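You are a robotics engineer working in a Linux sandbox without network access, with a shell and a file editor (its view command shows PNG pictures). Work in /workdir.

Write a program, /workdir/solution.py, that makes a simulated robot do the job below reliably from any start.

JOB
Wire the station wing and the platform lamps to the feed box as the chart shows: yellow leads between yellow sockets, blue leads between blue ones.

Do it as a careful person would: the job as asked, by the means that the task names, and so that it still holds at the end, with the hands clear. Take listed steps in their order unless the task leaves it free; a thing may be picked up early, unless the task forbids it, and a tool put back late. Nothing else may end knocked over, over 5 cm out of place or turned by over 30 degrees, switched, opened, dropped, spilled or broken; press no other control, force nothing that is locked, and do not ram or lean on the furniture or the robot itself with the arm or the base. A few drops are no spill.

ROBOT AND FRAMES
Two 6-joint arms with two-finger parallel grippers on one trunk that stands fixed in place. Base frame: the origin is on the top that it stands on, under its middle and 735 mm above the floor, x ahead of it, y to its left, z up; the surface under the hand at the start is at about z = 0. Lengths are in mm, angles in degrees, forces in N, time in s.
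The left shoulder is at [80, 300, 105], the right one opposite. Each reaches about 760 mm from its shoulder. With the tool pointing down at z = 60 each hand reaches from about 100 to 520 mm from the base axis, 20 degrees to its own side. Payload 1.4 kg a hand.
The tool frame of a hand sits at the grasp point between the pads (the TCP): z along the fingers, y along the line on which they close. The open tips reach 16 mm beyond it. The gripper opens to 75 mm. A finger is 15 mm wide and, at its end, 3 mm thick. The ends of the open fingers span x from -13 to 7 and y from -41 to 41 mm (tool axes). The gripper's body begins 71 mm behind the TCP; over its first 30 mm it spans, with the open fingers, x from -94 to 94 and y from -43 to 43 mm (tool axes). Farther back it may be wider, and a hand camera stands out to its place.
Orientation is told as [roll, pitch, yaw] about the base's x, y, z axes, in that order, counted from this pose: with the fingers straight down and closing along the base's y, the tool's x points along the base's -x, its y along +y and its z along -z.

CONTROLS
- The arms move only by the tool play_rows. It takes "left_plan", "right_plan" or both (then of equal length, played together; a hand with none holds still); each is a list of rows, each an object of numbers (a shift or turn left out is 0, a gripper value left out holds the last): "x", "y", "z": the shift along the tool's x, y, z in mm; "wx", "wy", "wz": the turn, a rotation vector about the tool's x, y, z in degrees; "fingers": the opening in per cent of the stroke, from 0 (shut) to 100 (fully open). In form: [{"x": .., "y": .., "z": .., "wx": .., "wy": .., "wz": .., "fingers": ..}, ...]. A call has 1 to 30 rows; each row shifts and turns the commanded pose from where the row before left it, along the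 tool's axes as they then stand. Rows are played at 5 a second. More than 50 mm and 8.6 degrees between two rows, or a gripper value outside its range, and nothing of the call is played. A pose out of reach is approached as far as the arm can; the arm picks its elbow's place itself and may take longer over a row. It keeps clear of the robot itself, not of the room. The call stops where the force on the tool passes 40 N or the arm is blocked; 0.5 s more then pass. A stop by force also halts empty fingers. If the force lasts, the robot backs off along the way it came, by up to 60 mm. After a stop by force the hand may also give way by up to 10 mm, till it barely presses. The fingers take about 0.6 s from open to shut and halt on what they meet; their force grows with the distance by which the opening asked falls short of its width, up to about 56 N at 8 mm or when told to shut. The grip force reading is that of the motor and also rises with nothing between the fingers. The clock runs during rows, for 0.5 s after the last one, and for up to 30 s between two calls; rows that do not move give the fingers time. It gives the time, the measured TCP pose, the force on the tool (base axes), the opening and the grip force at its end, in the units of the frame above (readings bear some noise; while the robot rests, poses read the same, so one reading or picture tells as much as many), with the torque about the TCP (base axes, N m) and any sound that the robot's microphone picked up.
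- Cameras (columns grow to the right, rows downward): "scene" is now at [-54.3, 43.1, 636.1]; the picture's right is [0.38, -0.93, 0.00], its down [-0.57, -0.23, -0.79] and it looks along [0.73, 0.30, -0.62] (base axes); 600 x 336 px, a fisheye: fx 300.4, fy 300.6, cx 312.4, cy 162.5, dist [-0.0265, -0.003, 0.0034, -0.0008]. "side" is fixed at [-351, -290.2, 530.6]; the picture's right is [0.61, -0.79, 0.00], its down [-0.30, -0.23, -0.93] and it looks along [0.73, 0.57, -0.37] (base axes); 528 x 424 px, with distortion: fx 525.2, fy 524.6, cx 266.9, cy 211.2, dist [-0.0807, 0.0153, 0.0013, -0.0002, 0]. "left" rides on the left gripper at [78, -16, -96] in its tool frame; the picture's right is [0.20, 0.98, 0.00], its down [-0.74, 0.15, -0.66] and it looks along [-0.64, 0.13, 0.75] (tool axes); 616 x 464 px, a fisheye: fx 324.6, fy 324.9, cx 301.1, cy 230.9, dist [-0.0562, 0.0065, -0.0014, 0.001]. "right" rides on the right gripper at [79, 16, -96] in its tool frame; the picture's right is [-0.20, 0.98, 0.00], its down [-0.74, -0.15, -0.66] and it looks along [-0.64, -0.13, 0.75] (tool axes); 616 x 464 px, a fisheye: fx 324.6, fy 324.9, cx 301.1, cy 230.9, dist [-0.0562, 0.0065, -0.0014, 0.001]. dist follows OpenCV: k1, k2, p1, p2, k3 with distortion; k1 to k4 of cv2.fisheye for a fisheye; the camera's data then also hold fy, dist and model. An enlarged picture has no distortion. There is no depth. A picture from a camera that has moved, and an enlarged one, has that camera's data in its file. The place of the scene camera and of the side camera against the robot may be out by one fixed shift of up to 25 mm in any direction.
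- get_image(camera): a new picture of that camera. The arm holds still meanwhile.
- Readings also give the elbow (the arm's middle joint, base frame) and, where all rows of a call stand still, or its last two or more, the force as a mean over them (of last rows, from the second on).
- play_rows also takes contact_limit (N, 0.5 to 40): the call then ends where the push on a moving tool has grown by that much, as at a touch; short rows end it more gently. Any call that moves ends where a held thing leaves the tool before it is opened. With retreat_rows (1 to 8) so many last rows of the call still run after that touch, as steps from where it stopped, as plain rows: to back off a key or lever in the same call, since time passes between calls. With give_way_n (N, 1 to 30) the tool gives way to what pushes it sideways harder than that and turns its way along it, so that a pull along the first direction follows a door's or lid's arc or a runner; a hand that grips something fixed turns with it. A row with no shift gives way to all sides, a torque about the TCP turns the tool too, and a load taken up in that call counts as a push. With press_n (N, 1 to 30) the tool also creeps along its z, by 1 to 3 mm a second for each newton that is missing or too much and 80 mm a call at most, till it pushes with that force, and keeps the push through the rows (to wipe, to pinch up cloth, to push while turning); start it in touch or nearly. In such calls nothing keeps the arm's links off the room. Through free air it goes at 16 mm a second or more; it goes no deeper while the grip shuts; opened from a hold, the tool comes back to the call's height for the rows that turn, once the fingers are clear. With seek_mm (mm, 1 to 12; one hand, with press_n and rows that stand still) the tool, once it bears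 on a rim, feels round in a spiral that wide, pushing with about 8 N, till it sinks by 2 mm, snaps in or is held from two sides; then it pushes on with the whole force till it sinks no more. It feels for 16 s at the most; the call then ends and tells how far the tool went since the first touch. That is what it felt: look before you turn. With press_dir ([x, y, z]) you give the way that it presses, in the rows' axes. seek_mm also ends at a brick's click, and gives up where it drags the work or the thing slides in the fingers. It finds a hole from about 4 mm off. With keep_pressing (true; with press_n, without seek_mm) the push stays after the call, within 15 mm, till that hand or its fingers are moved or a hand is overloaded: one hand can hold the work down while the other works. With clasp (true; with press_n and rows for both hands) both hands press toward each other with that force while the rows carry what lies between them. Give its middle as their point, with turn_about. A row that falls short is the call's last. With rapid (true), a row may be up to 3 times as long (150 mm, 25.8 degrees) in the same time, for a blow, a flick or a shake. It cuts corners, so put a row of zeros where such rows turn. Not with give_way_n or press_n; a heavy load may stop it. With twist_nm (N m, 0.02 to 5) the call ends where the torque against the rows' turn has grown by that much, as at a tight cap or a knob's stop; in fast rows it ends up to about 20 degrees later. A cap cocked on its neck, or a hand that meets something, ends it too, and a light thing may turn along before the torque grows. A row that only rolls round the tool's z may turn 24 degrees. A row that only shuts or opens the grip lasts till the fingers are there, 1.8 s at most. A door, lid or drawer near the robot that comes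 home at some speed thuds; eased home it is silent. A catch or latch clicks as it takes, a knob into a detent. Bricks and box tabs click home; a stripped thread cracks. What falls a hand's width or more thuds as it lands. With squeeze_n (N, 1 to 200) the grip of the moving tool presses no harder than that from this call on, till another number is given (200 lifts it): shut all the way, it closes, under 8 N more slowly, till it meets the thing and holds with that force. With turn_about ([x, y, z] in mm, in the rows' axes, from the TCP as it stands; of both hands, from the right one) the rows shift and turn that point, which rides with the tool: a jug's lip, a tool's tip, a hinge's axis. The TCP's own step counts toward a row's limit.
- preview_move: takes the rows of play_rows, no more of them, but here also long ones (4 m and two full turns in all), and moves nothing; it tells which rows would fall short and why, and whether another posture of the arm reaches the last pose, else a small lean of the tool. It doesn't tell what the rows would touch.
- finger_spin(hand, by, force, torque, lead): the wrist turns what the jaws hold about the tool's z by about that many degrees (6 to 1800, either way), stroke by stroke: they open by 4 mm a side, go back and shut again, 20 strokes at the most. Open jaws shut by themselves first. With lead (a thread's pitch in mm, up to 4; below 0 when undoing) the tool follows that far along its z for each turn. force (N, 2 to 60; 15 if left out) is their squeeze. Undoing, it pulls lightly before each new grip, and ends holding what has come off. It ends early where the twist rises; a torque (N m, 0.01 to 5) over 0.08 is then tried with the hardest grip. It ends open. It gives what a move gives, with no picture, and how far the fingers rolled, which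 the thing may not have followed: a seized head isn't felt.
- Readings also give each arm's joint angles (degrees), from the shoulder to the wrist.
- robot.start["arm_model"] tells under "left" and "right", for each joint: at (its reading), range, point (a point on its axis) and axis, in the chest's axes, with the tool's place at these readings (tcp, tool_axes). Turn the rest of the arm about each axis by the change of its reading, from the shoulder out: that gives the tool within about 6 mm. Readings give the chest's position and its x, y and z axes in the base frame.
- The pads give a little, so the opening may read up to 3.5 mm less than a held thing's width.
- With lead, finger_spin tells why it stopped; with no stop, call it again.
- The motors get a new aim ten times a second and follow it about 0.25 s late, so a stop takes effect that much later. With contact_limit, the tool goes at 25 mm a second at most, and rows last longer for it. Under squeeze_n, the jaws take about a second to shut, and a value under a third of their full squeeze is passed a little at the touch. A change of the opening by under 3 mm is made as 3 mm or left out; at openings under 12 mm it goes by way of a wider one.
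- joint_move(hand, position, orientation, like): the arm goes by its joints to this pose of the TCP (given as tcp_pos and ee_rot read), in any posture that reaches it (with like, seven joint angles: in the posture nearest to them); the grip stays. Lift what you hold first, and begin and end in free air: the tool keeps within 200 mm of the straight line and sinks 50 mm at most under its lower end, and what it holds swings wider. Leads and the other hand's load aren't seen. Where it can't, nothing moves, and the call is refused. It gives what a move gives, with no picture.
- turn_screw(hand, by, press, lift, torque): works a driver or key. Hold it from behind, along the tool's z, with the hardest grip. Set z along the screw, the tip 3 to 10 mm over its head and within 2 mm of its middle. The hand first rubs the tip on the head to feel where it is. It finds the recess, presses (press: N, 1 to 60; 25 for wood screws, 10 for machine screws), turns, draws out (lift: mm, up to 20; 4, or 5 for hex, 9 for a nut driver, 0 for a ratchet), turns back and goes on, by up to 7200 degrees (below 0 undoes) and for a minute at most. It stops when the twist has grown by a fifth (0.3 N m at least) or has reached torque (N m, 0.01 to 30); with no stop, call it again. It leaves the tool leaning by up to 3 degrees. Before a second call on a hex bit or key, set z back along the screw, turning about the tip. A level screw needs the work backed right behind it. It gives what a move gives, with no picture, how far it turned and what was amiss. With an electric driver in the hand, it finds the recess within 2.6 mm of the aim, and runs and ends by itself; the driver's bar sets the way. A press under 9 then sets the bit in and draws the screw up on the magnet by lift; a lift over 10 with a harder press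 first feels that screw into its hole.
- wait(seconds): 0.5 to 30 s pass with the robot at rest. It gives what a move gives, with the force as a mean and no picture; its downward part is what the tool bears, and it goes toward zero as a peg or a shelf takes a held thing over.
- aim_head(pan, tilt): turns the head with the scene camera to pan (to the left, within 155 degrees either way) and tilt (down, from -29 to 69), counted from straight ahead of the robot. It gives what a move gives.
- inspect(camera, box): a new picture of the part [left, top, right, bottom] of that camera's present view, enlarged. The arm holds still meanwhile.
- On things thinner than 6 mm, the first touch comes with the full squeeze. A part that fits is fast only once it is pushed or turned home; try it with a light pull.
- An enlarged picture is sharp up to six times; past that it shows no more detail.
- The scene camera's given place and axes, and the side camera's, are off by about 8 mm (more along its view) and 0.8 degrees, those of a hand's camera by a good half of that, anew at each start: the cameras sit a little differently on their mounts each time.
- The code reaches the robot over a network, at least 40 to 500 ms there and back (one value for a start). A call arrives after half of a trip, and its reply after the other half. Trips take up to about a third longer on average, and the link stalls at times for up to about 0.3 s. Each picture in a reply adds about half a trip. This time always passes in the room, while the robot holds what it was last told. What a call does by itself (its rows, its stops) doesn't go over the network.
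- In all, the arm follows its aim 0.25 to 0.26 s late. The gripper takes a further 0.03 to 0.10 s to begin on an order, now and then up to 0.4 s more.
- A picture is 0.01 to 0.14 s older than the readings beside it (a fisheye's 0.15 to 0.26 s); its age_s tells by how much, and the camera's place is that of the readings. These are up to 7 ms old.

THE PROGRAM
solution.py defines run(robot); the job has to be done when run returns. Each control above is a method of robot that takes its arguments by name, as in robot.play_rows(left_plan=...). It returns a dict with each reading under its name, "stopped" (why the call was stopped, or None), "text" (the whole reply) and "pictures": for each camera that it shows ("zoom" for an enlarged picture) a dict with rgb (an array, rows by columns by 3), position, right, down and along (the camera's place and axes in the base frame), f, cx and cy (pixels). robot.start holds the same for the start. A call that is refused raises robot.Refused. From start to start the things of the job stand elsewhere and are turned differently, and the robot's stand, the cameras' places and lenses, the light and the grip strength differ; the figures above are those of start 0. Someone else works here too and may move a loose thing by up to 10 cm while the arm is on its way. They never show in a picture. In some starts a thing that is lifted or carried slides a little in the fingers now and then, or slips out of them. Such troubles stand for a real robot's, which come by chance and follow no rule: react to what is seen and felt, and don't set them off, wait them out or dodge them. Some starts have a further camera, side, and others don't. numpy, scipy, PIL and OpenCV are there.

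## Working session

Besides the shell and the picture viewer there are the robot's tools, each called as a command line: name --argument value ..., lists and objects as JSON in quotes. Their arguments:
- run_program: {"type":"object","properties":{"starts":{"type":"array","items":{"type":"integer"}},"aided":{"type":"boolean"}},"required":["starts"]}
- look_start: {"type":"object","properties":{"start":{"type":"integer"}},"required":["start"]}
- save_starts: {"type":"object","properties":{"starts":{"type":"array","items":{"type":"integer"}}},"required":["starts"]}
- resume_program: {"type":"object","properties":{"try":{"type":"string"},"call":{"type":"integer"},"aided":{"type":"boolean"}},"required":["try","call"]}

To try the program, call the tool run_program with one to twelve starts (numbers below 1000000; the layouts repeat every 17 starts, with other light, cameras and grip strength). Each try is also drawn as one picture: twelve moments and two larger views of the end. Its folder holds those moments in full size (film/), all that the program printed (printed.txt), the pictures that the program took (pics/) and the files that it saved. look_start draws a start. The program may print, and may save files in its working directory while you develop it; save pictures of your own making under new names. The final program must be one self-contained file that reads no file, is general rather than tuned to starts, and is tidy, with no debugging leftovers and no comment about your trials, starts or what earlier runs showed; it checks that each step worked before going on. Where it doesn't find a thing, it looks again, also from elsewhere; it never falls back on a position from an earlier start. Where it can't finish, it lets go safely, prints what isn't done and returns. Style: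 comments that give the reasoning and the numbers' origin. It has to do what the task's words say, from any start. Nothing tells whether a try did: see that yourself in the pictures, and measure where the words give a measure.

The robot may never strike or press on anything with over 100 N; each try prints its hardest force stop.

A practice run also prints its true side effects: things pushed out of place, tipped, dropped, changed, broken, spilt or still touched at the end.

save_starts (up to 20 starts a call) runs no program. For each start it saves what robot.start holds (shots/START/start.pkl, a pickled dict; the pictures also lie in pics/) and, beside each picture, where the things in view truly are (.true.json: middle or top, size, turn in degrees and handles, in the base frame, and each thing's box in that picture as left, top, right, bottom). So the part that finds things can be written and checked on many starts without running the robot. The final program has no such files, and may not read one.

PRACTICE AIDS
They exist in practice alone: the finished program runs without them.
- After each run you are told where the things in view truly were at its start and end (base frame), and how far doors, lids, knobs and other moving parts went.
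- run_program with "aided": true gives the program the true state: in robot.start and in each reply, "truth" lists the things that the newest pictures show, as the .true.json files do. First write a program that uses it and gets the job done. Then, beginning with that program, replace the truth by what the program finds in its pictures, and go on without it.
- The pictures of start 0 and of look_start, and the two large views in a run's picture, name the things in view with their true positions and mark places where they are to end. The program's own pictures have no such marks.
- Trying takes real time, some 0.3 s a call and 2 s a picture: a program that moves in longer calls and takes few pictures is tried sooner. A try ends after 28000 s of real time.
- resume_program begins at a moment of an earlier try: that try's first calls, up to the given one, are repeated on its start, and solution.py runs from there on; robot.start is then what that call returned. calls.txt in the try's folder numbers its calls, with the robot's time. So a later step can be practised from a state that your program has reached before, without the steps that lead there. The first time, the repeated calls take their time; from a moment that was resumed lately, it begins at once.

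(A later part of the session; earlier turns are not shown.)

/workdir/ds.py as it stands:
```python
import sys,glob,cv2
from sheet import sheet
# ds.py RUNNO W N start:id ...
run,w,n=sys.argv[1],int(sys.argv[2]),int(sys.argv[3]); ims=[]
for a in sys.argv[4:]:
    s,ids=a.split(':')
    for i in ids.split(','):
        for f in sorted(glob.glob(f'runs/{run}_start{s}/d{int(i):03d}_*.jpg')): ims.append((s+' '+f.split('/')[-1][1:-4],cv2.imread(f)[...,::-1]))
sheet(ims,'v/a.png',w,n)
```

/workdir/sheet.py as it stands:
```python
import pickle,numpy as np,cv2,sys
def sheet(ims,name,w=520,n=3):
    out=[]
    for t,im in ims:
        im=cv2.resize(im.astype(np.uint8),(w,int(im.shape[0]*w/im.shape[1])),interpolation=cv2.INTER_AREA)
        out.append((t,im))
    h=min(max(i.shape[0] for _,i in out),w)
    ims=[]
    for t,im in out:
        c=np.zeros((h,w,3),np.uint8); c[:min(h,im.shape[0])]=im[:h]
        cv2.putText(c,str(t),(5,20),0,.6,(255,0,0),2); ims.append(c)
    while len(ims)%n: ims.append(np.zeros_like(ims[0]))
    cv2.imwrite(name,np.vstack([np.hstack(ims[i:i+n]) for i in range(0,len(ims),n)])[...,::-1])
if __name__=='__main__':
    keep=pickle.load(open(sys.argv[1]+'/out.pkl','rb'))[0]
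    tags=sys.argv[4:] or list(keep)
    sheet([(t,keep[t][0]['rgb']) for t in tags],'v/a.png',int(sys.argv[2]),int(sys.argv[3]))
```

View /workdir/v/a.png

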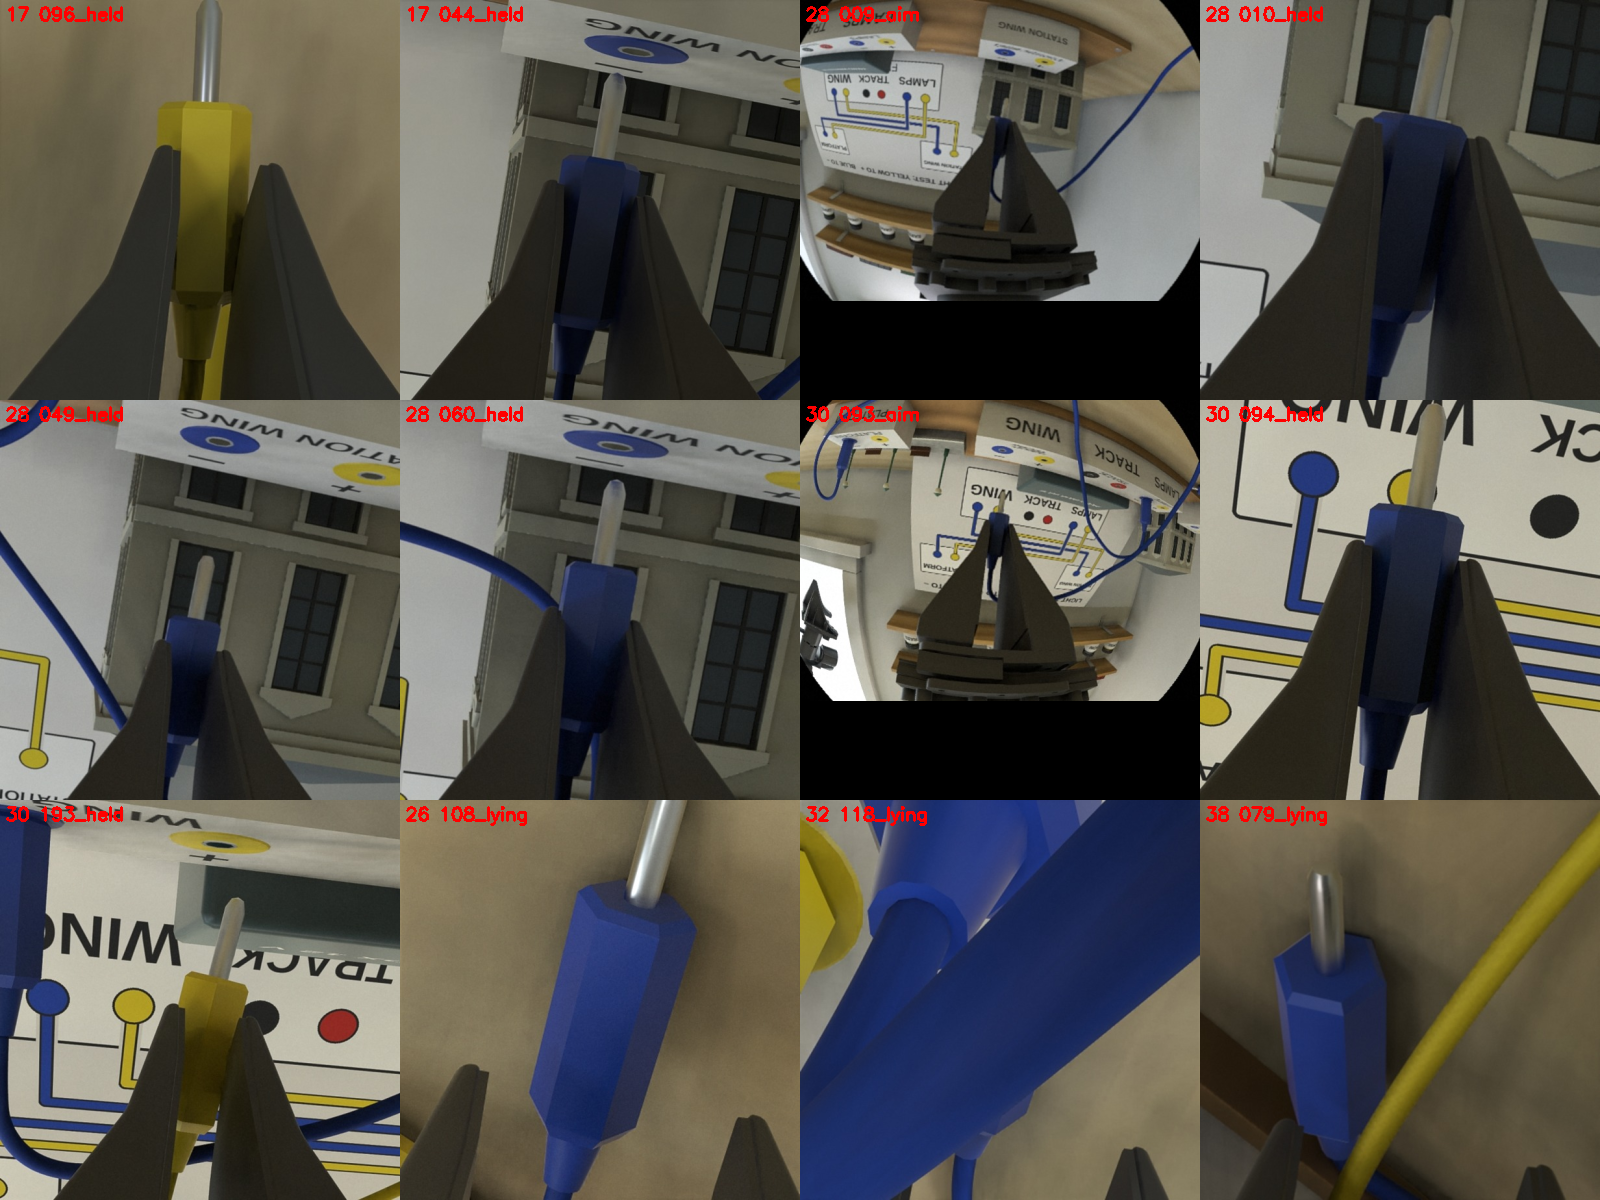

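```bash
cd /workdir && f(){ awk -v pat="$2" -v n=$3 'index($0,pat){c++; if(c==n)p=1} p{print} p&&/TROUBLE/{exit}' runs/017_start$1/log.txt | grep -v "#" | sed 's/  */ /g' | cut -c1-110; echo; }; f 30 "PLUG blue WING" 1; f 30 "PLUG blue LAMPS" 1;  f 17 "PLUG yellow LAMPS" 1; f 26 "PLUG blue WING" 1; f 30 "PLUG blue STAT" 1
```

```text
PLUG blue WING [-107. 120. 6.] -52 (34.0, False, 0) 25.4
 look 0 [-0.1 -0.2 0.1 -6.1 -2.4 -2.3] 1.0 197
 lying [-106.5 121.5 4.6] -52 [-1. -0.] 0.91 (0, 0, 0, 0)
 lying [-102.1 122.1 5.6] -52 [-0. 0.] 0.76 (0, 0, 0, 0)
 settle 15 [-7.1 5.6 -6.9]
 lying [-102.2 122.7 5.3] -52 [-0. -0.] 0.85 (0, 0, 0, 0)
 settle 15 [-8.8 10.5 -4.9]
 lying [-101.8 123. 5.9] -52 [-0. -0.] 0.9 (0, 0, 0, 0)
 settle 15 [-9.3 14.8 -3.7]
 lying [-101.8 122.9 5.4] -52 [-0. -0.] 0.89 (0, 0, 0, 0)
 settle 15 [-9.2 15.2 -4.3]
 lying [-101.1 122.9 5.4] -52 [-0. 0.] 0.94 (0, 0, 0, 0)
 settle 15 [-11.7 15.8 -5.9]
TROUBLE the fingers do not come to rest beside the plug

PLUG blue LAMPS [-93. 28. 5.] 116 (15, False, 0) 62.3
 look 0 [ 0.1 -0.4 -0.2 -3.1 3.1 0.3] 0.67 363
 lying [-92.2 27.3 5.6] 117 [-0. 0.] 0.8 (0, 0, 0, 0)
 lying [-92.5 27. 3.9] 117 [0. 0.] 0.86 (0, 0, 0, 0)
 settle 15 [ 1.5 -1.4 3.7]
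 lying [-93.2 28.2 3.6] 117 [0. 0.] 0.8 (0, 0, 0, 0)
 settle 4 [-2.4 3.2 -0.5]
 lying [-85.2 31.1 4. ] 111 [-0. 0.] 0.72 (0, 0, -4, 0)
 settle 4 [ 0.2 7.5 -1.8]
 lying [-81.1 32.8 3.8] 108 [-0. 0.] 0.8 (0, 0, -4, 0)
 settle 4 [0.1 5.3 1.7]
 lying [-77.1 33.8 4.3] 106 [-0. 0.] 0.79 (0, 0, -4, 0)
 settle 4 [0.7 6.1 1.3]
 lying [-73.9 34.9 3.8] 105 [-0. 0.] 0.79 (0, 0, 0, 0)
 settle 4 [-0.9 7. -0.9]
TROUBLE the fingers do not come to rest beside the plug

PLUG yellow LAMPS [-89. -53. 5.] 115 (34.0, False, -3) 23.5
 look 0 [ 0.2 -0.2 0.2 -0.9 1.1 -0.5] 0.72 343
 lying [-88.4 -53.8 4.7] 116 [-0. 0.] 0.91 (0, 0, 0, 0)
 lying [-88.1 -53.3 4.8] 116 [0. 0.] 0.83 (0, 0, 0, 0)
 settle 15 [-2.5 -5.2 4.6]
 lying [-88.4 -53.1 5.2] 116 [0. 0.] 0.84 (0, 0, 0, 0)
 settle 15 [-2.3 -5.2 5.1]
 lying [-89. -52.8 5.3] 116 [0. 0.] 0.84 (0, 0, 0, 0)
 settle 15 [-2.2 -5.8 4.5]
 lying [-89.3 -52.4 4.9] 116 [0. 0.] 0.85 (0, 0, 0, 0)
 settle 15 [-2.5 -4.9 4.5]
 lying [-89.4 -52.4 4.8] 116 [1. 0.] 0.86 (0, 0, 0, 0)
 settle 15 [-2.6 -4.7 4.3]
TROUBLE the fingers do not come to rest beside the plug

PLUG blue WING [-79. 109. 6.] -94 (5, False, 0) 289.0
 look 0 [-0.1 0.1 0.1 -1.8 -2.9 -3.7] 0.54 124
 look 4 [-0.1 0.2 0.1 -1.7 -2.8 -3.7] 0.54 124
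 lying [-77.1 112.5 5. ] -94 [ 0. -0.] 0.8 (0, 0, 0, 0)
 lying [-75.4 114.9 6.7] -94 [ 0. -0.] 0.76 (0, 0, 0, 0)
 settle 15 [ 3.7 -3.3 -2. ]
 lying [-75.8 117.8 7.9] -94 [ 0. -0.] 0.8 (0, 0, 0, 0)
 settle 15 [-4. 5.2 -0.6]
 lying [-75.9 118.2 8.1] -94 [ 0. -0.] 0.79 (0, 0, 0, 0)
 settle 15 [-6.8 4.9 -3.3]
 lying [-75.8 118.7 8.5] -94 [ 0. -0.] 0.82 (0, 0, 0, 0)
 settle 15 [-7.7 5.6 -5.7]
 lying [-75.8 119. 8.4] -94 [ 0. -0.] 0.87 (0, 0, 0, 0)
 settle 15 [-11. 7.8 -1.5]
TROUBLE the fingers do not come to rest beside the plug

PLUG blue STATION WING [-76. 145. 6.] -53 (15, False, 0) 100.4
 look 0 [-0.5 0.1 0.3 -5.9 -1.5 -1.3] 0.88 145
 look 4 [-0.5 0.2 0.3 -5.8 -1.5 -1.2] 0.88 145
 lying [-69.9 148.7 6.2] -52 [-0. 0.] 0.84 (0, 0, 0, 0)
 lying [-65.1 150.6 7.2] -52 [-0. 0.] 0.89 (0, 0, 4, 0)
 settle 15 [-8.8 6. 2.7]
 lying [-62.4 152.5 8. ] -53 [ 3. -1.] 0.84 (0, 0, 4, 0)
 settle 15 [-7. 13.3 -3.6]
 lying [-60.4 153.2 8.3] -53 [-0. 0.] 0.9 (0, 0, 0, 0)
 settle 15 [-14.4 24. -10. ]
 lying [-58.8 154.3 9.2] -53 [-0. 1.] 0.85 (0, 0, 0, 0)
 settle 15 [-16.6 39.6 -4.8]
TROUBLE the place is out of reach
```

```bash
cd /workdir && for s in 17 41; do ls runs/017_start$s/d*_survey.jpg | sed 's/.*\/d0*//; s/_.*//' | tr '\n' ','; echo; done
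```

```text
1,9,23,45,68,89,97,113,127,140,160,182,203,
1,15,31,47,64,92,107,123,136,155,
```

```bash
cd /workdir && python3 ds.py 017 530 3 41:1,15,31,47,92,107,123,136,155
```

```text
(no output)
```

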